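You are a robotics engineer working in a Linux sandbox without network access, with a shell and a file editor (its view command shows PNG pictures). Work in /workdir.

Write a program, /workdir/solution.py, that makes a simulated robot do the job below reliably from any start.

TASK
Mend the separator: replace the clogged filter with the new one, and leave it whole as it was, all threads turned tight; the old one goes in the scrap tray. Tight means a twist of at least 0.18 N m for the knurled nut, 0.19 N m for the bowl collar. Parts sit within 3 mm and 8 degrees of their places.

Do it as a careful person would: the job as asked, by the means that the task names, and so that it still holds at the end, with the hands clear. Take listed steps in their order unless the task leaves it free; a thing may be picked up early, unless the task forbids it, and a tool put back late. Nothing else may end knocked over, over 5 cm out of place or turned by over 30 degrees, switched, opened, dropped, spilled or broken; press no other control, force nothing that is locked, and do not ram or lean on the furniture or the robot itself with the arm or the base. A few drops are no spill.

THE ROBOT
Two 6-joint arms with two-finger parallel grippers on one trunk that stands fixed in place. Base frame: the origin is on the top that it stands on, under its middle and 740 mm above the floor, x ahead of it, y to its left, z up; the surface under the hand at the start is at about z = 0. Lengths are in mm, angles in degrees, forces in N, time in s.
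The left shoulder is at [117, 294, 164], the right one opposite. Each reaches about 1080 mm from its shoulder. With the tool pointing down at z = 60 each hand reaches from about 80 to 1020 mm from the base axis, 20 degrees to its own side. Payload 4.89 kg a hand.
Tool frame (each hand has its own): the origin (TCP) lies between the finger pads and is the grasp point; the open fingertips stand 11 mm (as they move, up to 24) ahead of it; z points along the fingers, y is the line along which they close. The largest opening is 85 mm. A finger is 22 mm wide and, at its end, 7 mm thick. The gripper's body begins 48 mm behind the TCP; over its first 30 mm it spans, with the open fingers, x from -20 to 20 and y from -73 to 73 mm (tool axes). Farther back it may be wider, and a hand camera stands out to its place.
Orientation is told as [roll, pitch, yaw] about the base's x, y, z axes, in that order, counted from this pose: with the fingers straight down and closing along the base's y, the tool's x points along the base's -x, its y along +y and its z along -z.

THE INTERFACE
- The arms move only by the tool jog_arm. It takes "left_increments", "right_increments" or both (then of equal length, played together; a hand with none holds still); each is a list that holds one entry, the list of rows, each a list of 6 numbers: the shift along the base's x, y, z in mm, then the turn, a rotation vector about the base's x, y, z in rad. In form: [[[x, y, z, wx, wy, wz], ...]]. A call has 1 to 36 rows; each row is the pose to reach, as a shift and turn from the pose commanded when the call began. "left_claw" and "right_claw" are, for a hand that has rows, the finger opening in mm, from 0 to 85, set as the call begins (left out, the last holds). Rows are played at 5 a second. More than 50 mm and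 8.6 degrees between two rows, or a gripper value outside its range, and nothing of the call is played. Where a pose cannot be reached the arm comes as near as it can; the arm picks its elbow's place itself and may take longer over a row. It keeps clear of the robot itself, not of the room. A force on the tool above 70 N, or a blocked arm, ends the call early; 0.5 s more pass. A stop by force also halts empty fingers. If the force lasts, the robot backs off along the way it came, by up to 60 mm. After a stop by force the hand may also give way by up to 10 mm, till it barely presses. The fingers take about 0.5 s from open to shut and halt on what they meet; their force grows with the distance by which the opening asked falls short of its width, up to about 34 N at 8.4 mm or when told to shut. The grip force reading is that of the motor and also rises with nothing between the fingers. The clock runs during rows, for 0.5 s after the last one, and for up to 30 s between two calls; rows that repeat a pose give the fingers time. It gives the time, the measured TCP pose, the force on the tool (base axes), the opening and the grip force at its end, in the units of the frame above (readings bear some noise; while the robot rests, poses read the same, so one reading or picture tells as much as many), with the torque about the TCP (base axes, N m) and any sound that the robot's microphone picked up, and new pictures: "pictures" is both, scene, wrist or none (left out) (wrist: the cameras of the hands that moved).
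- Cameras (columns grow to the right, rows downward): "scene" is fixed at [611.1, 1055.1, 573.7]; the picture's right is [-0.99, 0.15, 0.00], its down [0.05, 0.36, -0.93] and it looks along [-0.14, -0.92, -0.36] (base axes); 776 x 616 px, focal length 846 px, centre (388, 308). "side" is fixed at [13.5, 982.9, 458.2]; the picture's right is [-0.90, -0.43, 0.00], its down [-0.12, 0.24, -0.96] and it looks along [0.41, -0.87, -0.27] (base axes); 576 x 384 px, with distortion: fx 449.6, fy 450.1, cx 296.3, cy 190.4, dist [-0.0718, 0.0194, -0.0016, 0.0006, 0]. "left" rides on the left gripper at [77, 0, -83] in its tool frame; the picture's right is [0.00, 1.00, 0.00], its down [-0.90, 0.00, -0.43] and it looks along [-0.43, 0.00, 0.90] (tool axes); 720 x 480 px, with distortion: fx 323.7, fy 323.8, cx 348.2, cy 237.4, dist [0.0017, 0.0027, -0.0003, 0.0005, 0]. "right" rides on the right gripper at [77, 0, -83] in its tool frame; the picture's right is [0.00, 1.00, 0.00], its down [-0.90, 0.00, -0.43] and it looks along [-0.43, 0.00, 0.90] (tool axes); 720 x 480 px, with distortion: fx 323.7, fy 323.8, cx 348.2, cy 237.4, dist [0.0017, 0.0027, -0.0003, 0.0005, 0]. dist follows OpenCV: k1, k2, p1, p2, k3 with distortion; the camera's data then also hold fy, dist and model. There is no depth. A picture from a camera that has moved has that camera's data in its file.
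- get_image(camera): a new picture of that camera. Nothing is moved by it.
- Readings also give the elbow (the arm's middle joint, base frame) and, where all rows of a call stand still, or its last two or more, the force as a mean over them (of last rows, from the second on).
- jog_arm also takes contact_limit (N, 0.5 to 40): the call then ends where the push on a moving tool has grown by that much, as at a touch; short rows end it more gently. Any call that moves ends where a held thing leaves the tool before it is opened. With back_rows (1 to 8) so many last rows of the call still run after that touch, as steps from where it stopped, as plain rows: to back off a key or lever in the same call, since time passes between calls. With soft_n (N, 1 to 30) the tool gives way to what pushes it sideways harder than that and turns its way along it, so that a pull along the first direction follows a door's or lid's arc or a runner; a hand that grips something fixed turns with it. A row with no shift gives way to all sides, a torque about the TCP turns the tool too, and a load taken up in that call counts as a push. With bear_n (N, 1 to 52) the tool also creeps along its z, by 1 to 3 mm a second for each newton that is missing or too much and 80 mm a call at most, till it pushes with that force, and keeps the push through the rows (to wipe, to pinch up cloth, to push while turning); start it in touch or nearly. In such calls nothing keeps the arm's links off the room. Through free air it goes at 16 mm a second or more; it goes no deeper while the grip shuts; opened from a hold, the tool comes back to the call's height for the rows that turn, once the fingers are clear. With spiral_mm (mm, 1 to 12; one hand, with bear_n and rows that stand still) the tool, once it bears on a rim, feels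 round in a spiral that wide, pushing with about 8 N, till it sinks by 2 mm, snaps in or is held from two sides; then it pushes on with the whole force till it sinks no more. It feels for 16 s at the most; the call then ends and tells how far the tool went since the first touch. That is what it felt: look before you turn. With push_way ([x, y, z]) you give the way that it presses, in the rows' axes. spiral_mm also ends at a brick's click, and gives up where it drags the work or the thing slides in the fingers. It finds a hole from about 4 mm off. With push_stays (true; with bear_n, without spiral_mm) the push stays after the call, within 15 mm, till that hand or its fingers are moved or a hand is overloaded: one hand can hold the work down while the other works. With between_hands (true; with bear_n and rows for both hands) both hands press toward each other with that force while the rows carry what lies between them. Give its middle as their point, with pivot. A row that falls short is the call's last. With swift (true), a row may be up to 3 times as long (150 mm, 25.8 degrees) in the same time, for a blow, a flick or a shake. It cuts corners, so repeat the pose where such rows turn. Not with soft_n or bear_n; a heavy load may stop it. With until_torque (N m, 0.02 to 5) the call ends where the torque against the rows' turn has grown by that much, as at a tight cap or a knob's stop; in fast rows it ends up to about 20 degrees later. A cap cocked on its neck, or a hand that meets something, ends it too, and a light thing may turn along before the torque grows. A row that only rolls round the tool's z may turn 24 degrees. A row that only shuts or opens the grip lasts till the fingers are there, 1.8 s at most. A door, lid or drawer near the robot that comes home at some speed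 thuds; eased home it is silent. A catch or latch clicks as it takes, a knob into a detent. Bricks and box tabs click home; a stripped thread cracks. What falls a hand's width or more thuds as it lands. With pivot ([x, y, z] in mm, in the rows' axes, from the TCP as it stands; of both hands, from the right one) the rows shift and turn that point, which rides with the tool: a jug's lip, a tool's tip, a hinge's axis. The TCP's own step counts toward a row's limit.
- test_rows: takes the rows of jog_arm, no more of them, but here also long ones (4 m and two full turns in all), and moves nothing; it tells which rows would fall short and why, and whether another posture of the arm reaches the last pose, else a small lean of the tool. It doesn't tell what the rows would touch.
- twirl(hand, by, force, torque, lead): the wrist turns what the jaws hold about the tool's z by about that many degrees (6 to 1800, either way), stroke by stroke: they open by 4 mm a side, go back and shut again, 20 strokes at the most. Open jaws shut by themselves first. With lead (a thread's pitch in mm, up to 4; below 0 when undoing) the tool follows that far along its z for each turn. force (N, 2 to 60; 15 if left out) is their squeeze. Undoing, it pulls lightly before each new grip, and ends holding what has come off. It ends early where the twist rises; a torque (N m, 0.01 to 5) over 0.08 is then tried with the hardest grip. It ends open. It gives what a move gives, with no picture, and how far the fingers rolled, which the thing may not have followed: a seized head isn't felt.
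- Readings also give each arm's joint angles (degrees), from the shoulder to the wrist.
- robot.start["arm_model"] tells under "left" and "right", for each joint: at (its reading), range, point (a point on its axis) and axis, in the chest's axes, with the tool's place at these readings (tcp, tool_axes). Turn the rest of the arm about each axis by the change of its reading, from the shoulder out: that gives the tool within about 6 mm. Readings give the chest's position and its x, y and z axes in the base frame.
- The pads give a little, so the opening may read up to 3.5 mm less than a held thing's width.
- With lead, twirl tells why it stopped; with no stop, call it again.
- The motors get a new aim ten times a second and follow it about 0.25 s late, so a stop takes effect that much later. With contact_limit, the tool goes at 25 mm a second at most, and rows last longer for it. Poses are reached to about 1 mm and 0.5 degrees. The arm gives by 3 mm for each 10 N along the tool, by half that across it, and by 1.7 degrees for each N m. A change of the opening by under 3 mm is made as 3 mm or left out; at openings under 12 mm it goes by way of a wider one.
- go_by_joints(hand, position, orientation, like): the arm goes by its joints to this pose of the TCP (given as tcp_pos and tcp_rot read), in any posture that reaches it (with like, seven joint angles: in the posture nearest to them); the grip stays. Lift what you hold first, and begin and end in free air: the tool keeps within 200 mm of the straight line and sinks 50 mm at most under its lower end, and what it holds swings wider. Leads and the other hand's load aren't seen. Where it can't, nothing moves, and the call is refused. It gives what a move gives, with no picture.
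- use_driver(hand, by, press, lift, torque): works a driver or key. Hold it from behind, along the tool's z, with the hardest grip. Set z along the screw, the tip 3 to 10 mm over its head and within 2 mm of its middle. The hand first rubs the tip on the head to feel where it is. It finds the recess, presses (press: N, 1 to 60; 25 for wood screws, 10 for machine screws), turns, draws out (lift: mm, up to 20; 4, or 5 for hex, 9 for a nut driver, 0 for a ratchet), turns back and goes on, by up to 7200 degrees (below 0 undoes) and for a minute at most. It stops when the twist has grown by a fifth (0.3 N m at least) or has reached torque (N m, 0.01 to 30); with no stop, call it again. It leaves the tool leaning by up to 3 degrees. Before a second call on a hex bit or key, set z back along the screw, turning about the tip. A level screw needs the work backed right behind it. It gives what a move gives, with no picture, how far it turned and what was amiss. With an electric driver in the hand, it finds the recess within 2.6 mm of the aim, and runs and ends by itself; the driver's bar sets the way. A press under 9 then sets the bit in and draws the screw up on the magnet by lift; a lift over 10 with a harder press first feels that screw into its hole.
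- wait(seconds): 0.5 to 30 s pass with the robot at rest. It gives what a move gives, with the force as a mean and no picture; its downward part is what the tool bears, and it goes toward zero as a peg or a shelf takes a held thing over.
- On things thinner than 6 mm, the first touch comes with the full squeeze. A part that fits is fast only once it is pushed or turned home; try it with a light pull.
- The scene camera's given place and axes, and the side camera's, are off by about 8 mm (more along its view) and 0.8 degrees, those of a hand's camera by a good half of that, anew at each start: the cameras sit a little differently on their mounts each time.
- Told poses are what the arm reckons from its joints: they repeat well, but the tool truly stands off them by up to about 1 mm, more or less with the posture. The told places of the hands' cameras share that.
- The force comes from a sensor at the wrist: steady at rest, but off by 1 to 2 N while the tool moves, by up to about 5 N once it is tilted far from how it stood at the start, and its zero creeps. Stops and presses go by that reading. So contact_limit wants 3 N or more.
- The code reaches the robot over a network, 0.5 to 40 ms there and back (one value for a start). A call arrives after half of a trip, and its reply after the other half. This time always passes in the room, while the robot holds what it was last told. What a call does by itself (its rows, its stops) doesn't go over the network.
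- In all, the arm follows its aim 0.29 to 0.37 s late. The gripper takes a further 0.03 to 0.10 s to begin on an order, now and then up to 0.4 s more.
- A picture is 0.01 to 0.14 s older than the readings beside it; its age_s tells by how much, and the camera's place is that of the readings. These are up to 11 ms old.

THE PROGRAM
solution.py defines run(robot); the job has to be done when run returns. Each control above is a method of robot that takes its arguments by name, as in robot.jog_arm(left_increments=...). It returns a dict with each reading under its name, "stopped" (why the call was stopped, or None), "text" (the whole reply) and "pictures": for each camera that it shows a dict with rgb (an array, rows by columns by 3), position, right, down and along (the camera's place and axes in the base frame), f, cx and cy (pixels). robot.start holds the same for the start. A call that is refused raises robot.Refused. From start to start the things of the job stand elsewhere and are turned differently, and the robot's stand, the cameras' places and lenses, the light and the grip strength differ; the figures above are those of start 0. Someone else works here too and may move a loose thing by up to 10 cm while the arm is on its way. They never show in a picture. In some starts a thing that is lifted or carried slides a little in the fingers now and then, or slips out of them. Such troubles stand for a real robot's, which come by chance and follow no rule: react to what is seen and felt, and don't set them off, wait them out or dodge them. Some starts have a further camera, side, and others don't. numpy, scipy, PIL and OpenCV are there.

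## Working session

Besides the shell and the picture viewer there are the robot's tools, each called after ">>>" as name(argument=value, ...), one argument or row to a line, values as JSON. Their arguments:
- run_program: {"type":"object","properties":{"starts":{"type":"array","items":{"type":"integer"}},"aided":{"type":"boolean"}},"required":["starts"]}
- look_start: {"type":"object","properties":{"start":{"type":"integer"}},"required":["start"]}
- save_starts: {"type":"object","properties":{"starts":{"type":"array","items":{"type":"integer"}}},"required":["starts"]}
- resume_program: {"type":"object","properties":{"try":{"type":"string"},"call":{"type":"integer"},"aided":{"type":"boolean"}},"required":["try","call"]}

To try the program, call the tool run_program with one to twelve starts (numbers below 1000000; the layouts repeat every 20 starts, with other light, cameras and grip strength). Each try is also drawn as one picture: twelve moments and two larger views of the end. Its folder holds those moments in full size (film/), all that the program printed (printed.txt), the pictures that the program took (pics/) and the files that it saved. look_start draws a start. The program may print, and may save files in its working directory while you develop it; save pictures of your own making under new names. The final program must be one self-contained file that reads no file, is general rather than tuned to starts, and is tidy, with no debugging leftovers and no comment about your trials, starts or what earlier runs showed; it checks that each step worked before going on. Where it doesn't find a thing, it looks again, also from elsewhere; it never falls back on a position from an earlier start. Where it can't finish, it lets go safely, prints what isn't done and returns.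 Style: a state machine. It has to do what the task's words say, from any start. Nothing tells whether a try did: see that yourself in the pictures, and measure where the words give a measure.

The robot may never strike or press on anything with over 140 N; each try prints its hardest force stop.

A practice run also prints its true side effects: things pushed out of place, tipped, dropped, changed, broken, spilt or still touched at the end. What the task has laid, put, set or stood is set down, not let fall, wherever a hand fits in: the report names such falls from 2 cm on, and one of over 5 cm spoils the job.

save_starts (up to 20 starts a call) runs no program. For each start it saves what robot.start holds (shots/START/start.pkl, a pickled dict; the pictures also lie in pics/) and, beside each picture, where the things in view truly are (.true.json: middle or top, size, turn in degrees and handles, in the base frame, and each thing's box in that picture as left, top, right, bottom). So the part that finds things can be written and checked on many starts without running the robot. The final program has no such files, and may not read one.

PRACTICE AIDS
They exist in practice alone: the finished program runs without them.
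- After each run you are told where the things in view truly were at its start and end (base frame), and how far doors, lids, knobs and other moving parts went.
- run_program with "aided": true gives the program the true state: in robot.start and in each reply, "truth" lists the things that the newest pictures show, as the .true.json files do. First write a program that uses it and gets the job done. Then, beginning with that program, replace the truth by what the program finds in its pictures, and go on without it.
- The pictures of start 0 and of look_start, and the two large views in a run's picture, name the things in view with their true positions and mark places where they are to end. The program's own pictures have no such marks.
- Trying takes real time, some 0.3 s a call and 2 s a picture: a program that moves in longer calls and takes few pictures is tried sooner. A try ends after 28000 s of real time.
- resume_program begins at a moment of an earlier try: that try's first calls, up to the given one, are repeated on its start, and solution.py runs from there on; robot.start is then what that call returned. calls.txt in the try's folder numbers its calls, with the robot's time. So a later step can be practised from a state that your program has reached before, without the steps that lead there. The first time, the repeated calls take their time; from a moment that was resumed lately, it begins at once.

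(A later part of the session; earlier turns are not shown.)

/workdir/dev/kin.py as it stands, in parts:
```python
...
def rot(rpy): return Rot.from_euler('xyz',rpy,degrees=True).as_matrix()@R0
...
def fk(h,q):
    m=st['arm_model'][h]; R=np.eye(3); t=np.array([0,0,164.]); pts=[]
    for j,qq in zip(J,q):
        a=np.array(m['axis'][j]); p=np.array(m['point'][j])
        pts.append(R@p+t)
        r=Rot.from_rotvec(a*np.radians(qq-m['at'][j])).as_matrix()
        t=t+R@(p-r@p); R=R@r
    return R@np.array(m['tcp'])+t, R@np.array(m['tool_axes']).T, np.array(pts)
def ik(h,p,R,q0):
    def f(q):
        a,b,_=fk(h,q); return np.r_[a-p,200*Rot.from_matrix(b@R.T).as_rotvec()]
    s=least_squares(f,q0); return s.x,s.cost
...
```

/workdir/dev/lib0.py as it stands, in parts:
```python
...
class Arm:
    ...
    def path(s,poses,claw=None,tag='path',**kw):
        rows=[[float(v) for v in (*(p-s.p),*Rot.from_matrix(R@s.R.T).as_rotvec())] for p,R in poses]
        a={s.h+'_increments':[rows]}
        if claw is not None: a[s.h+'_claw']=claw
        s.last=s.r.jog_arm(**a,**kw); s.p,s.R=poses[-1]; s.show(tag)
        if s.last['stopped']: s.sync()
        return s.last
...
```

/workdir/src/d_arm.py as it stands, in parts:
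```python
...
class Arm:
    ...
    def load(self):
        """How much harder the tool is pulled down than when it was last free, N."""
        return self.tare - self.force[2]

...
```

>>> run_program(
  starts=[40,41,42,43,44,45,46,47,48,49,50,51],
)

```text
start 40: the program ran to its end; ended at 1009 s after 511 calls; force stops 0; side effects: none; picture: runs/026_start40/film.png
truly, at the start (base frame, mm): vane ring middle [290.0, 145.0, 72.0], turned -90.0 degrees; new filter middle [166.0, 42.0, 22.0], turned 57.0 degrees; baffle disc middle [290.0, 145.0, 108.0], turned -86.0 degrees; separator bowl middle [290.0, 145.0, 108.0], turned -90.0 degrees; knurled nut middle [290.0, 145.0, 119.0], turned -90.0 degrees; bowl collar middle [290.0, 145.0, 62.0], turned -90.0 degrees; clogged filter middle [290.0, 145.0, 90.0], turned -90.0 degrees; trap scrap top [251.0, -43.0, 12.0], turned 168.0 degrees; separator leaflet middle [551.0, 160.0, 133.0], turned -89.0 degrees; scrap tray middle [251.0, -43.0, 19.0], turned 168.0 degrees; separator head middle [290.0, 145.0, 68.0], turned -90.0 degrees; work board middle [290.0, 145.0, 4.0], turned -90.0 degrees
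truly, at the end (base frame, mm): vane ring middle [290.0, 145.0, 72.0], turned -106.0 degrees; new filter middle [290.0, 144.0, 90.0], turned -19.0 degrees; baffle disc middle [290.0, 144.0, 108.0], turned 163.0 degrees; separator bowl middle [289.0, 145.0, 107.0], turned -91.0 degrees; knurled nut middle [289.0, 144.0, 119.0], turned -1.0 degrees; bowl collar middle [289.0, 144.0, 61.0], turned -17.0 degrees; clogged filter middle [250.0, -42.0, 26.0], turned -90.0 degrees; trap scrap top [251.0, -43.0, 12.0], turned 168.0 degrees; separator head middle [289.0, 144.0, 68.0], turned -90.0 degrees; work board middle [290.0, 145.0, 4.0], turned -90.0 degrees; separator leaflet middle [551.0, 160.0, 133.0], turned -89.0 degrees; scrap tray middle [251.0, -43.0, 19.0], turned 168.0 degrees
The knurled nut is tight at 0.34 N m.
The bowl collar is tight at 0.56 N m.
The separator is mended and the clogged filter is in the scrap tray.

start 41: the program ran to its end; ended at 936 s after 477 calls; force stops 0; side effects: none; picture: runs/026_start41/film.png
truly, at the start (base frame, mm): vane ring middle [340.0, 95.0, 72.0], turned -90.0 degrees; new filter middle [240.0, -83.0, 22.0], turned 150.0 degrees; baffle disc middle [340.0, 95.0, 108.0], turned -86.0 degrees; separator bowl middle [340.0, 95.0, 108.0], turned -90.0 degrees; knurled nut middle [340.0, 95.0, 119.0], turned -90.0 degrees; bowl collar middle [340.0, 95.0, 62.0], turned -90.0 degrees; clogged filter middle [340.0, 95.0, 90.0], turned -90.0 degrees; trap scrap top [400.0, -125.0, 12.0], turned -90.0 degrees; scrap tray middle [400.0, -125.0, 19.0], turned -90.0 degrees; separator leaflet middle [603.0, 78.0, 133.0], turned -91.0 degrees
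truly, at the end (base frame, mm): vane ring middle [339.0, 95.0, 72.0], turned -99.0 degrees; new filter middle [340.0, 95.0, 90.0], turned 92.0 degrees; baffle disc middle [340.0, 94.0, 108.0], turned -171.0 degrees; separator bowl middle [339.0, 95.0, 107.0], turned -90.0 degrees; knurled nut middle [339.0, 95.0, 119.0], turned -39.0 degrees; bowl collar middle [339.0, 95.0, 61.0], turned -21.0 degrees; clogged filter middle [400.0, -124.0, 26.0], turned -91.0 degrees; trap scrap top [400.0, -125.0, 12.0], turned -90.0 degrees; separator head middle [339.0, 95.0, 68.0], turned -90.0 degrees; work board middle [340.0, 95.0, 4.0], turned -90.0 degrees; separator leaflet middle [603.0, 78.0, 133.0], turned -91.0 degrees; scrap tray middle [400.0, -125.0, 19.0], turned -90.0 degrees
The knurled nut is tight at 0.28 N m.
The bowl collar is tight at 0.39 N m.
The separator is mended and the clogged filter is in the scrap tray.

start 42: the program ran to its end; ended at 1000 s after 493 calls; force stops 0; side effects: none; picture: runs/026_start42/film.png
truly, at the start (base frame, mm): vane ring middle [340.0, 95.0, 72.0], turned -90.0 degrees; new filter middle [281.0, -63.0, 22.0], turned 60.0 degrees; baffle disc middle [340.0, 95.0, 108.0], turned -86.0 degrees; separator bowl middle [340.0, 95.0, 108.0], turned -90.0 degrees; knurled nut middle [340.0, 95.0, 119.0], turned -90.0 degrees; bowl collar middle [340.0, 95.0, 62.0], turned -90.0 degrees; clogged filter middle [340.0, 95.0, 90.0], turned -90.0 degrees; trap scrap top [400.0, -125.0, 12.0], turned -90.0 degrees; scrap tray middle [400.0, -125.0, 19.0], turned -90.0 degrees; separator leaflet middle [600.0, 95.0, 133.0], turned -90.0 degrees; separator head middle [340.0, 95.0, 68.0], turned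 -90.0 degrees; work board middle [340.0, 95.0, 4.0], turned -90.0 degrees
truly, at the end (base frame, mm): vane ring middle [336.0, 92.0, 72.0], turned -89.0 degrees; new filter middle [336.0, 91.0, 90.0], turned -56.0 degrees; baffle disc middle [336.0, 91.0, 108.0], turned 120.0 degrees; separator bowl middle [336.0, 92.0, 107.0], turned -90.0 degrees; knurled nut middle [336.0, 91.0, 119.0], turned 2.0 degrees; bowl collar middle [336.0, 91.0, 61.0], turned -14.0 degrees; clogged filter middle [399.0, -123.0, 26.0], turned -90.0 degrees; trap scrap top [400.0, -124.0, 12.0], turned -90.0 degrees; separator head middle [336.0, 91.0, 68.0], turned -90.0 degrees; work board middle [340.0, 96.0, 4.0], turned -90.0 degrees; separator leaflet middle [600.0, 95.0, 133.0], turned -90.0 degrees; scrap tray middle [400.0, -124.0, 19.0], turned -90.0 degrees
The knurled nut is tight at 0.43 N m.
The bowl collar is tight at 0.59 N m.
The separator is mended and the clogged filter is in the scrap tray.

start 43: the program ran to its end; ended at 966 s after 471 calls; force stops 0; side effects: none; picture: runs/026_start43/film.png
truly, at the start (base frame, mm): vane ring middle [390.0, 145.0, 72.0], turned -90.0 degrees; new filter middle [236.0, -40.0, 18.0], turned 125.0 degrees; baffle disc middle [390.0, 145.0, 108.0], turned -85.0 degrees; separator bowl middle [390.0, 145.0, 108.0], turned -90.0 degrees; knurled nut middle [390.0, 145.0, 119.0], turned -90.0 degrees; bowl collar middle [390.0, 145.0, 62.0], turned -90.0 degrees; clogged filter middle [390.0, 145.0, 90.0], turned -90.0 degrees; trap scrap top [450.0, -75.0, 12.0], turned -90.0 degrees; scrap tray middle [450.0, -75.0, 19.0], turned -90.0 degrees; separator head middle [390.0, 145.0, 68.0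], turned -90.0 degrees; separator leaflet middle [653.0, 172.0, 133.0], turned -90.0 degrees; work board middle [390.0, 145.0, 4.0], turned -90.0 degrees
truly, at the end (base frame, mm): vane ring middle [390.0, 145.0, 72.0], turned -105.0 degrees; new filter middle [389.0, 145.0, 90.0], turned -29.0 degrees; baffle disc middle [390.0, 145.0, 108.0], turned 81.0 degrees; separator bowl middle [390.0, 145.0, 107.0], turned -90.0 degrees; knurled nut middle [390.0, 145.0, 119.0], turned -14.0 degrees; bowl collar middle [390.0, 145.0, 61.0], turned -14.0 degrees; clogged filter middle [451.0, -76.0, 26.0], turned -91.0 degrees; trap scrap top [450.0, -75.0, 12.0], turned -90.0 degrees; separator head middle [390.0, 145.0, 68.0], turned -90.0 degrees; work board middle [390.0, 145.0, 4.0], turned -90.0 degrees; separator leaflet middle [653.0, 172.0, 133.0], turned -90.0 degrees; scrap tray middle [450.0, -75.0, 19.0], turned -90.0 degrees
The knurled nut is tight at 0.37 N m.
The bowl collar is tight at 0.46 N m.
The separator is mended and the clogged filter is in the scrap tray.

start 44: the program ran to its end; ended at 883 s after 447 calls; force stops 0; side effects: none; picture: runs/026_start44/film.png
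truly, at the start (base frame, mm): vane ring middle [340.0, 95.0, 72.0], turned -90.0 degrees; new filter middle [207.0, 8.0, 22.0], turned -142.0 degrees; baffle disc middle [340.0, 95.0, 108.0], turned -86.0 degrees; separator bowl middle [340.0, 95.0, 108.0], turned -90.0 degrees; knurled nut middle [340.0, 95.0, 119.0], turned -90.0 degrees; bowl collar middle [340.0, 95.0, 62.0], turned -90.0 degrees; clogged filter middle [340.0, 95.0, 90.0], turned -90.0 degrees; trap scrap top [400.0, -125.0, 12.0], turned -90.0 degrees; separator leaflet middle [600.0, 95.0, 133.0], turned -90.0 degrees; scrap tray middle [400.0, -125.0, 19.0], turned -90.0 degrees; separator head middle [340.0, 95.0, 68.0], turned -90.0 degrees; work board middle [340.0, 95.0, 4.0], turned -90.0 degrees
truly, at the end (base frame, mm): vane ring middle [338.0, 92.0, 72.0], turned -91.0 degrees; new filter middle [338.0, 92.0, 90.0], turned -143.0 degrees; baffle disc middle [338.0, 92.0, 108.0], turned -87.0 degrees; separator bowl middle [337.0, 92.0, 107.0], turned -87.0 degrees; knurled nut middle [338.0, 92.0, 119.0], turned 6.0 degrees; bowl collar middle [338.0, 92.0, 61.0], turned -21.0 degrees; clogged filter middle [401.0, -125.0, 26.0], turned -90.0 degrees; trap scrap top [400.0, -125.0, 12.0], turned -90.0 degrees; separator head middle [338.0, 92.0, 68.0], turned -90.0 degrees; work board middle [340.0, 95.0, 4.0], turned -90.0 degrees; separator leaflet middle [600.0, 95.0, 133.0], turned -90.0 degrees; scrap tray middle [400.0, -125.0, 19.0], turned -90.0 degrees
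The knurled nut is tight at 0.35 N m.
The bowl collar is tight at 0.44 N m.
The separator is mended and the clogged filter is in the scrap tray.

start 45: the program ran to its end; ended at 959 s after 497 calls; force stops 0; side effects: none; picture: runs/026_start45/film.png
truly, at the start (base frame, mm): vane ring middle [390.0, 45.0, 72.0], turned -90.0 degrees; new filter middle [297.0, -14.0, 22.0], turned 140.0 degrees; baffle disc middle [390.0, 45.0, 108.0], turned -86.0 degrees; separator bowl middle [390.0, 45.0, 108.0], turned -90.0 degrees; knurled nut middle [390.0, 45.0, 119.0], turned -90.0 degrees; bowl collar middle [390.0, 45.0, 62.0], turned -90.0 degrees; clogged filter middle [390.0, 45.0, 90.0], turned -90.0 degrees; trap scrap top [450.0, -175.0, 12.0], turned -90.0 degrees; separator leaflet middle [649.0, 56.0, 133.0], turned -89.0 degrees; scrap tray middle [450.0, -175.0, 19.0], turned -90.0 degrees; separator head middle [390.0, 45.0, 68.0], turned -90.0 degrees; work board middle [390.0, 45.0, 4.0], turned -90.0 degrees
truly, at the end (base frame, mm): vane ring middle [389.0, 45.0, 72.0], turned -95.0 degrees; new filter middle [389.0, 45.0, 90.0], turned 133.0 degrees; baffle disc middle [389.0, 44.0, 108.0], turned -55.0 degrees; separator bowl middle [389.0, 44.0, 107.0], turned -90.0 degrees; knurled nut middle [389.0, 44.0, 119.0], turned -49.0 degrees; bowl collar middle [389.0, 44.0, 61.0], turned -15.0 degrees; clogged filter middle [449.0, -174.0, 26.0], turned -97.0 degrees; trap scrap top [450.0, -175.0, 12.0], turned -90.0 degrees; separator head middle [389.0, 44.0, 68.0], turned -90.0 degrees; work board middle [390.0, 45.0, 4.0], turned -90.0 degrees; separator leaflet middle [649.0, 56.0, 133.0], turned -89.0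 degrees; scrap tray middle [450.0, -175.0, 19.0], turned -90.0 degrees
The knurled nut is tight at 0.29 N m.
The bowl collar is tight at 0.35 N m.
The separator is mended and the clogged filter is in the scrap tray.

start 46: the program ran to its end; ended at 918 s after 471 calls; force stops 0; side effects: none; picture: runs/026_start46/film.png
truly, at the start (base frame, mm): vane ring middle [390.0, -5.0, 72.0], turned -90.0 degrees; new filter middle [330.0, -136.0, 22.0], turned 45.0 degrees; baffle disc middle [390.0, -5.0, 108.0], turned -86.0 degrees; separator bowl middle [390.0, -5.0, 108.0], turned -90.0 degrees; knurled nut middle [390.0, -5.0, 119.0], turned -90.0 degrees; bowl collar middle [390.0, -5.0, 62.0], turned -90.0 degrees; clogged filter middle [390.0, -5.0, 90.0], turned -90.0 degrees; trap scrap top [450.0, -225.0, 12.0], turned -90.0 degrees; scrap tray middle [450.0, -225.0, 19.0], turned -90.0 degrees; separator leaflet middle [655.0, -3.0, 133.0], turned -91.0 degrees; separator head middle [390.0, -5.0, 68.0], turned -90.0 degrees; work board middle [390.0, -5.0, 4.0], turned -90.0 degrees
truly, at the end (base frame, mm): vane ring middle [390.0, -6.0, 72.0], turned -94.0 degrees; new filter middle [389.0, -5.0, 90.0], turned 35.0 degrees; baffle disc middle [389.0, -6.0, 108.0], turned -87.0 degrees; separator bowl middle [390.0, -5.0, 107.0], turned -89.0 degrees; knurled nut middle [390.0, -6.0, 119.0], turned -12.0 degrees; bowl collar middle [390.0, -6.0, 61.0], turned -8.0 degrees; clogged filter middle [450.0, -225.0, 26.0], turned -90.0 degrees; trap scrap top [451.0, -224.0, 12.0], turned -90.0 degrees; separator head middle [390.0, -6.0, 68.0], turned -90.0 degrees; work board middle [390.0, -4.0, 4.0], turned -90.0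 degrees; separator leaflet middle [655.0, -3.0, 133.0], turned -91.0 degrees; scrap tray middle [451.0, -224.0, 19.0], turned -90.0 degrees
The knurled nut is tight at 0.32 N m.
The bowl collar is tight at 0.64 N m.
The separator is mended and the clogged filter is in the scrap tray.

start 47: the program ran to its end; ended at 1048 s after 527 calls; force stops 0; side effects: none; picture: runs/026_start47/film.png
truly, at the start (base frame, mm): vane ring middle [290.0, 45.0, 72.0], turned -90.0 degrees; new filter middle [192.0, 33.0, 22.0], turned 151.0 degrees; baffle disc middle [290.0, 45.0, 108.0], turned -86.0 degrees; separator bowl middle [290.0, 45.0, 108.0], turned -90.0 degrees; knurled nut middle [290.0, 45.0, 119.0], turned -90.0 degrees; bowl collar middle [290.0, 45.0, 62.0], turned -90.0 degrees; clogged filter middle [290.0, 45.0, 90.0], turned -90.0 degrees; separator leaflet middle [556.0, 58.0, 133.0], turned -91.0 degrees; scrap tray middle [350.0, -175.0, 19.0], turned -90.0 degrees
truly, at the end (base frame, mm): vane ring middle [289.0, 44.0, 72.0], turned -97.0 degrees; new filter middle [289.0, 43.0, 90.0], turned 115.0 degrees; baffle disc middle [290.0, 43.0, 108.0], turned -136.0 degrees; separator bowl middle [289.0, 44.0, 107.0], turned -92.0 degrees; knurled nut middle [289.0, 43.0, 119.0], turned 1.0 degrees; bowl collar middle [289.0, 43.0, 61.0], turned -19.0 degrees; clogged filter middle [364.0, -175.0, 25.0], turned 180.0 degrees; trap scrap top [350.0, -174.0, 12.0], turned -90.0 degrees; separator head middle [289.0, 43.0, 68.0], turned -90.0 degrees; work board middle [290.0, 46.0, 4.0], turned -90.0 degrees; separator leaflet middle [556.0, 58.0, 133.0], turned -91.0 degrees; scrap tray middle [350.0, -174.0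, 19.0], turned -90.0 degrees
In scrap_filter: the part has slipped from the fingers
The knurled nut is tight at 0.34 N m.
The bowl collar is tight at 0.43 N m.
The separator is mended and the clogged filter is in the scrap tray.

start 48: the program ran to its end; ended at 1151 s after 577 calls; force stops 0; side effects: none; picture: runs/026_start48/film.png
truly, at the start (base frame, mm): vane ring middle [390.0, 95.0, 72.0], turned -90.0 degrees; new filter middle [252.0, -84.0, 22.0], turned 27.0 degrees; baffle disc middle [390.0, 95.0, 108.0], turned -86.0 degrees; separator bowl middle [390.0, 95.0, 108.0], turned -90.0 degrees; knurled nut middle [390.0, 95.0, 119.0], turned -90.0 degrees; bowl collar middle [390.0, 95.0, 62.0], turned -90.0 degrees; clogged filter middle [390.0, 95.0, 90.0], turned -90.0 degrees; trap scrap top [393.0, -76.0, 12.0], turned -164.0 degrees; separator leaflet middle [648.0, 107.0, 133.0], turned -90.0 degrees; scrap tray middle [393.0, -76.0, 19.0], turned -164.0 degrees; separator head middle [390.0, 95.0, 68.0], turned -90.0 degrees; work board middle [390.0, 95.0, 4.0], turned -90.0 degrees
truly, at the end (base frame, mm): vane ring middle [387.0, 92.0, 72.0], turned -101.0 degrees; new filter middle [387.0, 92.0, 90.0], turned 146.0 degrees; baffle disc middle [387.0, 91.0, 108.0], turned -146.0 degrees; separator bowl middle [387.0, 92.0, 107.0], turned -89.0 degrees; knurled nut middle [387.0, 92.0, 119.0], turned 24.0 degrees; bowl collar middle [387.0, 92.0, 61.0], turned -13.0 degrees; clogged filter middle [393.0, -76.0, 26.0], turned -90.0 degrees; trap scrap top [393.0, -76.0, 12.0], turned -164.0 degrees; separator head middle [387.0, 92.0, 68.0], turned -91.0 degrees; work board middle [390.0, 95.0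, 4.0], turned -90.0 degrees; separator leaflet middle [648.0, 107.0, 133.0], turned -90.0 degrees; scrap tray middle [393.0, -76.0, 19.0], turned -164.0 degrees
In scrap_filter: the part has slipped from the fingers
In fit_filter: the part has slipped from the fingers
The knurled nut is tight at 0.40 N m.
The bowl collar is tight at 0.38 N m.
The separator is mended and the clogged filter is in the scrap tray.

start 49: the program ran to its end; ended at 962 s after 473 calls; force stops 0; side effects: none; picture: runs/026_start49/film.png
truly, at the start (base frame, mm): vane ring middle [340.0, 45.0, 72.0], turned -90.0 degrees; new filter middle [285.0, -128.0, 22.0], turned -127.0 degrees; baffle disc middle [340.0, 45.0, 108.0], turned -86.0 degrees; separator bowl middle [340.0, 45.0, 108.0], turned -90.0 degrees; knurled nut middle [340.0, 45.0, 119.0], turned -90.0 degrees; bowl collar middle [340.0, 45.0, 62.0], turned -90.0 degrees; clogged filter middle [340.0, 45.0, 90.0], turned -90.0 degrees; trap scrap top [400.0, -175.0, 12.0], turned -90.0 degrees; separator leaflet middle [602.0, 61.0, 133.0], turned -89.0 degrees; scrap tray middle [400.0, -175.0, 19.0], turned -90.0 degrees
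truly, at the end (base frame, mm): vane ring middle [338.0, 43.0, 72.0], turned -95.0 degrees; new filter middle [338.0, 43.0, 90.0], turned 148.0 degrees; baffle disc middle [337.0, 43.0, 108.0], turned 134.0 degrees; separator bowl middle [338.0, 43.0, 107.0], turned -90.0 degrees; knurled nut middle [338.0, 43.0, 119.0], turned 4.0 degrees; bowl collar middle [338.0, 43.0, 61.0], turned -7.0 degrees; clogged filter middle [399.0, -173.0, 26.0], turned -90.0 degrees; trap scrap top [401.0, -174.0, 12.0], turned -90.0 degrees; separator head middle [338.0, 43.0, 68.0], turned -90.0 degrees; work board middle [341.0, 46.0, 4.0], turned -90.0 degrees; separator leaflet middle [602.0, 61.0, 133.0], turned -89.0 degrees; scrap tray middle [401.0, -174.0, 19.0], turned -90.0 degrees
The knurled nut is tight at 0.39 N m.
The bowl collar is tight at 0.59 N m.
The separator is mended and the clogged filter is in the scrap tray.

start 50: the program ran to its end; ended at 920 s after 458 calls; force stops 0; side effects: none; picture: runs/026_start50/film.png
truly, at the start (base frame, mm): vane ring middle [390.0, 95.0, 72.0], turned -90.0 degrees; new filter middle [235.0, -36.0, 17.0], turned -73.0 degrees; baffle disc middle [390.0, 95.0, 108.0], turned -85.0 degrees; separator bowl middle [390.0, 95.0, 108.0], turned -90.0 degrees; knurled nut middle [390.0, 95.0, 119.0], turned -90.0 degrees; bowl collar middle [390.0, 95.0, 62.0], turned -90.0 degrees; clogged filter middle [390.0, 95.0, 90.0], turned -90.0 degrees; trap scrap top [401.0, -56.0, 12.0], turned 169.0 degrees; separator leaflet middle [648.0, 58.0, 133.0], turned -91.0 degrees; scrap tray middle [401.0, -56.0, 19.0], turned 169.0 degrees; separator head middle [390.0, 95.0, 68.0], turned -90.0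 degrees; work board middle [390.0, 95.0, 4.0], turned -90.0 degrees
truly, at the end (base frame, mm): vane ring middle [389.0, 93.0, 72.0], turned -92.0 degrees; new filter middle [388.0, 92.0, 90.0], turned -77.0 degrees; baffle disc middle [388.0, 92.0, 108.0], turned -70.0 degrees; separator bowl middle [389.0, 93.0, 107.0], turned -89.0 degrees; knurled nut middle [389.0, 92.0, 119.0], turned -11.0 degrees; bowl collar middle [389.0, 92.0, 61.0], turned -8.0 degrees; clogged filter middle [402.0, -56.0, 26.0], turned -91.0 degrees; trap scrap top [402.0, -55.0, 12.0], turned 169.0 degrees; separator head middle [389.0, 92.0, 68.0], turned -90.0 degrees; work board middle [391.0, 96.0, 4.0], turned -90.0 degrees; scrap tray middle [402.0, -55.0, 19.0], turned 169.0 degrees; separator leaflet middle [648.0, 58.0, 133.0], turned -91.0 degrees
The knurled nut is tight at 0.31 N m.
The bowl collar is tight at 0.38 N m.
The separator is mended and the clogged filter is in the scrap tray.

start 51: the program ran to its end; ended at 928 s after 463 calls; force stops 0; side effects: none; picture: runs/026_start51/film.png
truly, at the start (base frame, mm): vane ring middle [390.0, -5.0, 72.0], turned -90.0 degrees; new filter middle [262.0, -165.0, 22.0], turned 124.0 degrees; baffle disc middle [390.0, -5.0, 108.0], turned -86.0 degrees; separator bowl middle [390.0, -5.0, 108.0], turned -90.0 degrees; knurled nut middle [390.0, -5.0, 119.0], turned -90.0 degrees; bowl collar middle [390.0, -5.0, 62.0], turned -90.0 degrees; clogged filter middle [390.0, -5.0, 90.0], turned -90.0 degrees; trap scrap top [349.0, -173.0, 12.0], turned -8.0 degrees; separator leaflet middle [643.0, 4.0, 133.0], turned -90.0 degrees; separator head middle [390.0, -5.0, 68.0], turned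 -90.0 degrees; scrap tray middle [349.0, -173.0, 19.0], turned -8.0 degrees; work board middle [390.0, -5.0, 4.0], turned -90.0 degrees
truly, at the end (base frame, mm): vane ring middle [386.0, -8.0, 72.0], turned -98.0 degrees; new filter middle [386.0, -8.0, 90.0], turned 77.0 degrees; baffle disc middle [386.0, -9.0, 108.0], turned -154.0 degrees; separator bowl middle [386.0, -9.0, 107.0], turned -89.0 degrees; knurled nut middle [386.0, -9.0, 119.0], turned 7.0 degrees; bowl collar middle [386.0, -9.0, 61.0], turned -6.0 degrees; clogged filter middle [349.0, -172.0, 26.0], turned -91.0 degrees; trap scrap top [349.0, -173.0, 12.0], turned -8.0 degrees; separator head middle [386.0, -9.0, 68.0], turned -90.0 degrees; work board middle [390.0, -5.0, 4.0], turned -90.0 degrees; separator leaflet middle [643.0, 4.0, 133.0], turned -90.0 degrees; scrap tray middle [349.0, -173.0, 19.0], turned -8.0 degrees
The knurled nut is tight at 0.36 N m.
The bowl collar is tight at 0.84 N m.
The separator is mended and the clogged filter is in the scrap tray.
```

View /workdir/runs/026_start47/film.png

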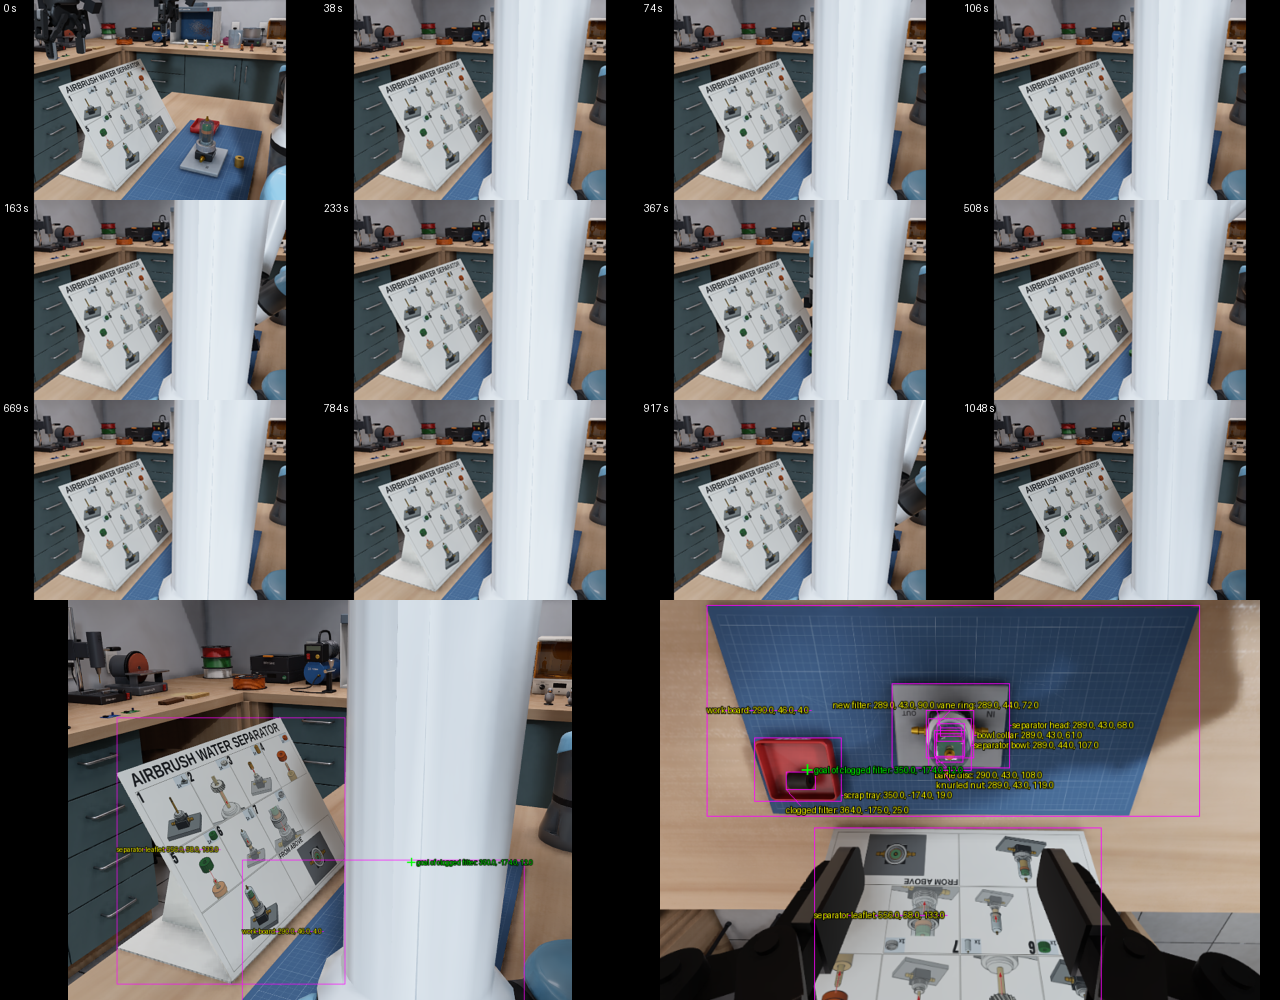

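View /workdir/runs/026_start48/film.png

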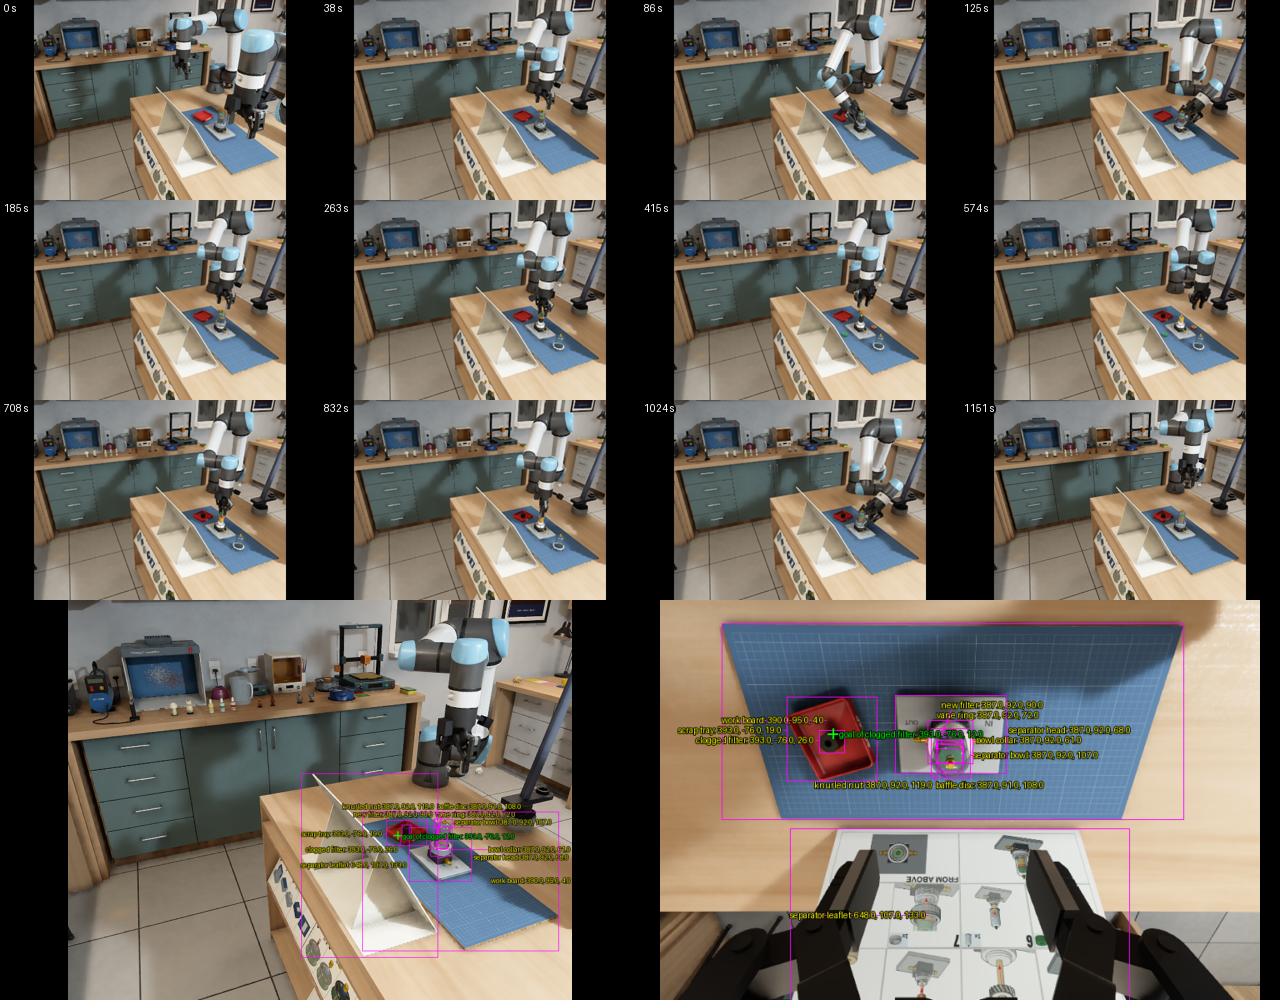

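```bash
cd /workdir && cp -r src src_026 && cp solution.py solution_026.py.txt && ls runs/026_start47 runs/026_start47/film && cat runs/026_start47/printed.txt && head -5 runs/026_start47/calls.txt
```

```text
runs/026_start47:
calls.txt
film
film.png
pics
printed.txt
solution.py

runs/026_start47/film:
00_0s.png
01_38s.png
02_74s.png
03_106s.png
04_163s.png
05_233s.png
06_367s.png
07_508s.png
08_669s.png
09_784s.png
10_917s.png
11_1048s.png
In scrap_filter: the part has slipped from the fingers
The knurled nut is tight at 0.34 N m.
The bowl collar is tight at 0.43 N m.
The separator is mended and the clogged filter is in the scrap tray.
1 7.3 s jog_arm
2 10.3 s jog_arm
3 11.6 s jog_arm
4 13.1 s test_rows
5 14.8 s jog_arm
```

```bash
cd /workdir && ls shots | tr '\n' ' '; cat dev/park.py | head -60; cat dev/kin.py; python3 - <<'EOF'
import pickle,glob,os
import numpy as np
for d in sorted(glob.glob('shots/*'),key=lambda s:int(s.split('/')[-1])):
    try: s=pickle.load(open(d+'/start.pkl','rb'))
    except Exception as e: print(d,e); continue
    p=s['pictures']
    print(d, {k:np.round(p[k]['position']).tolist() for k in p if k in('scene','side')}, s['left_tcp_pos'], s['right_tcp_pos'])
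EOF
```

```text
0 1 10 11 12 13 14 15 16 17 18 19 2 3 4 5 6 7 8 9 def _prep(self):
    self.arm.move(upright((420, 0), 340))
    for park in (upright((380, 780), 400), upright((150, 930), 400, 45), upright((-80, 920), 400, 70)):
        self.idle_arm.move(raised(self.idle_arm.aim, max(0.0, 400 - self.idle_arm.aim[2])), park)
        print(park, self.idle_arm.reply['left_joint angles'], self.idle_arm.reply['left_elbow'])
        for y in (200, 250, 300, 350, 400):
            print(y, ' '.join(''.join('.#'[not self.arm.can_reach([upright((x, y), 255, yaw)])] for yaw in (0, 90, -90)) for x in (170, 220, 270, 320, 370)))
    return 'done'
Job.prepare = _prep
import numpy as np, pickle
from scipy.spatial.transform import Rotation as Rot
from scipy.optimize import least_squares
st=pickle.load(open('/workdir/shots/0/start.pkl','rb'))
R0=np.diag([-1.,1.,-1.])
def rot(rpy): return Rot.from_euler('xyz',rpy,degrees=True).as_matrix()@R0
J=[0,1,3,4,5,6]
def fk(h,q):
    m=st['arm_model'][h]; R=np.eye(3); t=np.array([0,0,164.]); pts=[]
    for j,qq in zip(J,q):
        a=np.array(m['axis'][j]); p=np.array(m['point'][j])
        pts.append(R@p+t)
        r=Rot.from_rotvec(a*np.radians(qq-m['at'][j])).as_matrix()
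        t=t+R@(p-r@p); R=R@r
    return R@np.array(m['tcp'])+t, R@np.array(m['tool_axes']).T, np.array(pts)
def ik(h,p,R,q0):
    def f(q):
        a,b,_=fk(h,q); return np.r_[a-p,200*Rot.from_matrix(b@R.T).as_rotvec()]
    s=least_squares(f,q0); return s.x,s.cost
if __name__=='__main__':
  for h in ['right']:
    for c in [(290,-5),(290,145),(390,-5),(390,145)]:
        print(h,c)
        q0,_=ik(h,np.array([*c,70.]),rot([0,-45,60]),[st['arm_model'][h]['at'][j] for j in J])
        for psis in (range(60,-61,-30),range(90,181,30)):
          q=q0
          for psi in psis:
            q,cost=ik(h,np.array([*c,70.]),rot([0,-45,psi]),q)
            print('  ',psi,q.round(),round(cost,2),fk(h,q)[2][2:].round().astype(int).tolist())
shots/0 {'scene': [611.0, 1055.0, 574.0], 'side': [14.0, 983.0, 458.0]} [600.9, 516.7, 327.8] [388.8, 19.1, 356.0]
shots/1 {'scene': [766.0, 1242.0, 477.0], 'side': [-66.0, 263.0, 1244.0]} [581.0, 336.0, 280.5] [554.8, -86.2, 291.4]
shots/2 {'scene': [410.0, 1228.0, 546.0], 'side': [-663.0, 1715.0, 1018.0]} [581.4, 340.2, 296.5] [456.1, -131.7, 386.6]
shots/3 {'scene': [876.0, 1239.0, 721.0], 'side': [-415.0, 832.0, 846.0]} [533.9, 392.2, 327.4] [473.2, -42.3, 378.4]
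shots/4 {'scene': [886.0, 1246.0, 597.0], 'side': [-60.0, 311.0, 1251.0]} [607.0, 377.1, 376.7] [539.9, -151.6, 307.4]
shots/5 {'scene': [-192.0, 211.0, 1119.0], 'side': [442.0, 1160.0, 653.0]} [626.5, 298.1, 348.9] [650.2, -287.5, 293.9]
shots/6 {'scene': [85.0, 574.0, 540.0], 'side': [38.0, 135.0, 1212.0]} [540.7, 150.2, 294.5] [614.1, -413.3, 357.7]
shots/7 {'scene': [518.0, 1216.0, 709.0], 'side': [-436.0, -1680.0, 670.0]} [640.2, 357.2, 303.8] [536.3, -165.8, 295.8]
shots/8 {'scene': [881.0, 863.0, 449.0], 'side': [-54.0, 124.0, 1301.0]} [611.8, 315.4, 294.1] [601.0, -120.1, 290.5]
shots/9 {'scene': [-191.0, 198.0, 1162.0], 'side': [1000.0, 1153.0, 542.0]} [663.3, 291.9, 289.5] [522.6, -203.0, 358.6]
shots/10 {'scene': [857.0, 834.0, 420.0], 'side': [-426.0, 798.0, 577.0]} [489.3, 274.9, 308.1] [541.5, -147.3, 376.7]
shots/11 {'scene': [423.0, 712.0, 439.0], 'side': [22.0, 173.0, 1197.0]} [544.1, 134.3, 345.4] [663.4, -271.6, 287.5]
shots/12 {'scene': [740.0, 719.0, 633.0], 'side': [-159.0, 402.0, 1420.0]} [524.5, 198.6, 381.7] [617.0, -415.8, 361.0]
shots/13 {'scene': [111.0, 775.0, 723.0], 'side': [1577.0, 597.0, 1328.0]} [631.1, 379.5, 327.7] [557.6, -65.5, 324.5]
shots/14 {'scene': [-172.0, 910.0, 740.0], 'side': [1178.0, 1050.0, 740.0]} [491.7, 269.7, 293.0] [580.0, -181.4, 355.9]
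shots/15 {'scene': [1079.0, 543.0, 944.0], 'side': [98.0, 474.0, 944.0]} [516.5, 219.7, 324.4] [643.7, -257.7, 301.2]
shots/16 {'scene': [-17.0, 485.0, 1045.0], 'side': [413.0, 837.0, 632.0]} [452.8, 331.9, 387.5] [464.5, -97.0, 353.7]
shots/17 {'scene': [1085.0, 566.0, 980.0], 'side': [-1339.0, 1731.0, 1434.0]} [531.3, 266.1, 312.0] [520.8, -207.7, 362.9]
shots/18 {'scene': [374.0, 983.0, 874.0], 'side': [-647.0, 1471.0, 1310.0]} [537.7, 159.6, 312.6] [667.3, -324.7, 281.1]
shots/19 {'scene': [-68.0, 726.0, 530.0], 'side': [452.0, 1230.0, 606.0]} [551.0, 350.9, 302.1] [554.8, -84.0, 296.7]
```

View /workdir/runs/026_start48/film/01_38s.png

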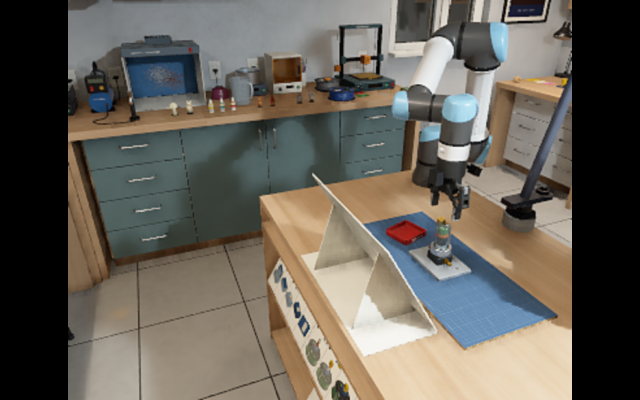

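```bash
cd /workdir && grep -n "idle_arm" src_019/*.py; python3 - <<'EOF'
import pickle, numpy as np, sys
sys.path.insert(0,'dev')
s=pickle.load(open('shots/0/start.pkl','rb'))
print(s.keys()); m=s['arm_model']['left']; print({k:v for k,v in m.items()}); print(s['chest position'], s['chest axes'])
from kin import *
q=[m['at'][j] for j in J]
for p,yaw in (((600,516,400),0),((400,520,400),0),((380,780,400),0),((150,850,400),35),((-80,920,400),70)):
    q,c=ik('left',np.array(p,float),rot([0,0,yaw]),q); print(p,q.round(),fk('left',q)[2].round().astype(int).tolist())
EOF
```

```text
src_019/f_job.py:14:        self.idle_arm = Arm(robot, "left")
src_019/f_job.py:129:        self.idle_arm.move(raised(self.idle_arm.aim, max(0.0, 400 - self.idle_arm.aim[2])), upright((380, 780), 400))
dict_keys(['stopped', 'text', 'clock', 'left_tcp_pos', 'left_tcp_rot', 'left_ft_force', 'left_torque', 'left_grip_width', 'left_gripper_force', 'left_joint angles', 'left_elbow', 'right_tcp_pos', 'right_tcp_rot', 'right_ft_force', 'right_torque', 'right_grip_width', 'right_gripper_force', 'right_joint angles', 'right_elbow', 'chest position', 'chest axes', 'pictures', 'arm_model'])
{'at': [-24.28, 5.59, 0.01, 86.9, 92.42, 89.94, -24.23], 'range': [[-170.0, 170.0], [-95.0, 112.0], [0.0, 0.0], [2.0, 164.0], [-66.0, 273.0], [-170.0, 170.0], [-175.0, 175.0]], 'point': [[60.0, 420.0, 0.0], [116.7, 294.2, 0.0], [116.7, 294.2, 0.0], [100.6, 430.7, 423.0], [457.6, 591.7, 406.0], [509.9, 475.9, 406.0], [600.9, 516.9, 305.9]], 'axis': [[0.0, 0.0, -1.0], [-0.4112, 0.9116, 0.0], [0.0, 0.0, 0.0], [-0.4112, 0.9116, 0.0], [0.4112, -0.9116, 0.0], [0.9116, 0.4112, -0.0012], [0.0007, 0.0014, 1.0]], 'slides': [False, False, False, False, False, False, False], 'tcp': [600.8, 516.7, 163.8], 'tool_axes': [[-1.0, -0.0007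, 0.0007], [-0.0007, 1.0, -0.0014], [-0.0007, -0.0014, -1.0]]}
[-0.0, -0.2, 164.0] [[1.0, 0.0, 0.0], [0.0, 1.0, 0.0], [0.0, 0.0, 1.0]]
(600, 516, 400) [-24.   6.  76.  82.  90. -24.] [[60, 420, 164], [117, 294, 164], [103, 432, 587], [457, 591, 642], [509, 475, 642], [600, 516, 542]]
(400, 520, 400) [-39. -21.  99.  78.  90. -39.] [[60, 420, 164], [146, 312, 164], [-57, 318, 560], [243, 557, 642], [322, 458, 642], [400, 520, 542]]
(380, 780, 400) [-65.  -3.  86.  82.  90. -65.] [[60, 420, 164], [185, 361, 164], [55, 394, 588], [222, 744, 642], [337, 690, 642], [380, 780, 542]]
(150, 850, 400) [-96.  -9.  91.  81.  90. -61.] [[60, 420, 164], [197, 434, 164], [74, 352, 583], [34, 737, 642], [160, 751, 642], [150, 850, 542]]
(-80, 920, 400) [-121.    2.   80.   82.   90.  -51.] [[60, 420, 164], [179, 490, 164], [59, 435, 589], [-138, 769, 642], [-29, 834, 642], [-80, 920, 542]]
```

```bash
cd /workdir && for f in runs/*/printed.txt; do n=$(grep -ci "slip" $f); if [ "$n" != 0 ]; then echo "$f: $(grep -i slip $f | sed 's/: the part has slipped from the fingers//' | tr '\n' ';' | cut -c1-150)"; fi; done | head -60; grep -h "left the" runs/0{10,11,12,13,14,15,16,17,18}_*/log.txt 2>/dev/null | cut -c1-220 | head; cat runs/026_start47/pics/000_scene.json 2>/dev/null | head -c 400; ls runs/026_start47/pics | head -4
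```

```text
runs/018_start29/printed.txt: In remove_nut;
runs/019_start27/printed.txt: In remove_bowl;
runs/019_start34/printed.txt: In fit_baffle;
runs/019_start37/printed.txt: In fit_filter;
runs/019_start39/printed.txt: In scrap_filter;In fit_filter;
runs/026_start47/printed.txt: In scrap_filter;
runs/026_start48/printed.txt: In scrap_filter;In fit_filter;
365/42    ! 639.1 stopped in row 11 the held thing left the tool; the commanded pose is now the measured one ['heard: thud'] [409.2, -4.9, 166.9] [-0.4, -0.2, 0.5] 0.0
149/10    ! 260.8 stopped in row 5 the held thing left the tool; the commanded pose is now the measured one [] [339.7, 95.0, 201.4] [-0.2, -0.5, 0.1] 0.0
286/23    ! 512.1 stopped in row 4 the held thing left the tool; the commanded pose is now the measured one [] [389.9, 95.7, 171.4] [-0.7, 0.6, 0.5] 0.0
150/19    ! 339.1 stopped in row 5 the held thing left the tool; the commanded pose is now the measured one heard: thud [440.1, 47.3, 162.7] [0.9, -0.1, 0.4] 0.0
{"position": [121.0, 765.3, 456.5], "right": [-0.9123, -0.4096, 0.0], "down": [-0.1307, 0.2911, -0.9477], "along": [0.3882, -0.8646, -0.3191], "f": 846.2, "cx": 388.0, "cy": 308.0, "age_s": 0.047}000_left.json
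000_left.png
000_right.json
000_right.png
```

```bash
cd /workdir && cat dev/drops.py; echo ------; cat dev/resume.py; echo -----; cat dev/pv.py
```

```text
_CHANCE = {'remove_bowl': .5, 'remove_nut': .7, 'remove_baffle': .7, 'scrap_filter': .6, 'fit_filter': .9, 'fit_baffle': .3, 'fit_nut': .3, 'fit_bowl': .3}
Job.PATIENCE = 9
def _maybe_drop(self):
    if not hasattr(self, '_rng'):
        self._rng = np.random.default_rng(zlib.crc32(self.arm.robot.start['pictures']['right']['rgb'].tobytes())); self._did = set()
    rng = self._rng
    if self.step in self._did or not self.held or self.held in self.stack: return
    self._did.add(self.step)
    if rng.random() > _CHANCE.get(self.step, 0): return
    way = heading(rng.uniform(0, 360)); far = rng.uniform(0, 150 if self.held is BOWL else 105)
    xy = self.hub + far * way; xy[0] = min(xy[0], self.hub[0] + 105)
    pose = np.r_[xy, self.safe_height() + 2, rng.normal(0, 1, 2), 0.0]
    self.travel(pose)
    go = np.r_[way * rng.choice([-1, 1]), np.zeros(4)]
    _log('   DROP', self.held.name, xy - self.hub)
    self.arm.holding = False
    self.arm.play([pose + go * k for k in (20, 40, 45)], claw=self.held.width + 15)
    raise Dropped('let go on purpose')
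def _hook(name):
    g = getattr(Job, name)
    def f(self, *a, **k):
        _maybe_drop(self); return g(self, *a, **k)
    setattr(Job, name, f)
for _n in ('set_aside', 'put_on', 'find_tray_again'): _hook(_n)
def _corrupt(name, chance, do):
    g = getattr(Job, name)
    def f(self, *a, **k):
        if not hasattr(self, '_rng2'): self._rng2 = np.random.default_rng(1 + zlib.crc32(self.arm.robot.start['pictures']['right']['rgb'].tobytes()))
        r = self._rng2
        if r.random() < chance:
            d = heading(r.uniform(0, 360)) * r.uniform(15, 100)
            if do(self, d, *a): _log('   MOVED', name, _fmt(a), d)
        return g(self, *a, **k)
    setattr(Job, name, f)
def _mv_part(self, d, part):
    if part in self.loose and self.loose[part].foot[2] < 9:
        f = self.loose[part].foot + [*d, 0]
        if self.board.depth(f) > 15 and self.plate.depth(f) < -20: self.loose[part] = Pose(f, UP); return True
def _mv_tray(self, d): self.tray.centre = self.tray.centre + d; return True
def _mv_hub(self, d): self.plate.centre = self.plate.centre + d * [.6, 1]; return True
_corrupt('pick_up', .3, _mv_part); _corrupt('find_tray_again', .3, _mv_tray); _corrupt('centre_on_hub', .08, _mv_hub)
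_NEXT = {'remove_bowl': ('undo_nut', BOWL, 'separator bowl'), 'remove_nut': ('remove_baffle', NUT, 'knurled nut'), 'remove_baffle': ('scrap_filter', BAFFLE, 'baffle disc'), 'scrap_filter': ('fit_filter', OLD, 'clogged filter'),
         'fit_filter': (None, NEW, 'new filter'), 'fit_baffle': (None, BAFFLE, 'baffle disc'), 'fit_nut': (None, NUT, 'knurled nut'), 'fit_bowl': (None, BOWL, 'separator bowl')}
_back_off = Job.back_off
def _bo(self):
    r = _back_off(self); n = self.__dict__.setdefault('_fails', Counter()); n[self.step] += 1
    if n[self.step] < 2 or self.step not in _NEXT: return r
    nxt, part, name = _NEXT[self.step]; c = np.array(_TRUTH[name]['centre'])
    _log('   SKIP', name, _TRUTH[name]['centre'], _TRUTH[name]['tilt'], _TRUTH[name]['yaw'])
    for yaw in (90, -90, 0):
        p = upright(c, max(self.safe_height(), c[2] + 130), yaw)
        if self.arm.can_reach(self.route(p)) and clearance(p, 85, self.solids()) > 5: self.look(p)
    self.lost = None; self.loose[part] = Pose(at(c, c[2] - part.height / 2), UP)
    return nxt if nxt and (part is not BOWL or apart(c, self.hub) > 45) else 'done'
Job.back_off = _bo
------
import re as _re
_CASES = {197.9: ('019_start36', 'remove_bowl', BOWL, (OLD, BAFFLE, NUT), 'undo_nut'),
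          1092.2: ('019_start32', 'fit_bowl', BOWL, (NEW, BAFFLE, NUT), None),
          598.1: ('019_start39', 'fit_filter', NEW, (), 'fit_baffle'),
          744.5: ('019_start20', 'fit_nut', NUT, (NEW, BAFFLE), 'tighten_nut')}
_CAL = {
'019_start36': ([340.2, 95.4], [2.15449, -2.35808, 3.59281, 0.00795, 0.00141, -0.00386], [0.999, 0.988, 1.001]),
'019_start32': ([389.9, -4.8], [1.48065, 1.72907, 2.96165, 0.0014, 0.00151, 0.00163], [0.986, 0.998, 1.014]),
'019_start39': ([339.4, 94.6], [3.70359, 1.58048, -0.09446, -0.00369, -0.0058, 0.00095], [0.991, 0.975, 1.009]),
'019_start20': ([290.0, 145.3], [1.79787, -3.85206, -4.59746, 0.00025, -0.00798, 0.0009], [0.987, 0.999, 1.013]),
}
_init = Job.__init__
def _resumed(self, robot):
    _init(self, robot)
    name, step, part, stack, stop = _CASES[min(_CASES, key=lambda c: abs(c - robot.start['clock']))]
    hub, self.mount, self.gains = map(np.array, _CAL[name])
    self.arm.robot.wait(seconds=1.0)
    self.idle_arm.move(*PARKING); self.survey(); self.stack = {p: p.seat for p in stack}
    self.centre_on_hub()
    if OLD in stack: self.locate(NEW)
    self.step, self.lost = step, part
    if stop: setattr(self, stop, lambda: 'fit_bowl' if stop == 'undo_nut' else 'done')
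    if stop == 'undo_nut': self.tighten_collar = lambda: 'done'
Job.__init__ = _resumed
-----
# pv.py cols size run:index[:u,v,half] ...
from vis import *
cols,size=int(sys.argv[1]),int(sys.argv[2]); ims=[]
for a in sys.argv[3:]:
    q=a.split(':'); run=q[0].replace('s','_start')
    f=sorted(glob.glob(f'/workdir/runs/{run}/pics/*_right.png'),key=lambda f:int(f.split('/')[-1].split('_')[0]))[int(q[1])]
    im=cv2.imread(f)[:,:,::-1]
    u,v,h=map(float,q[2].split(',')) if len(q)>2 else (350,200,200)
    k=size/(2*h); im=cv2.warpAffine(im,np.float32([[k,0,size/2-k*u],[0,k,size/2-k*v]]),(size,size),flags=cv2.INTER_AREA if k<1 else cv2.INTER_CUBIC)
    cv2.putText(im,':'.join(q[:2]),(4,14),0,.5,(255,255,0),1); ims.append(im)
sheet(ims,cols)
```

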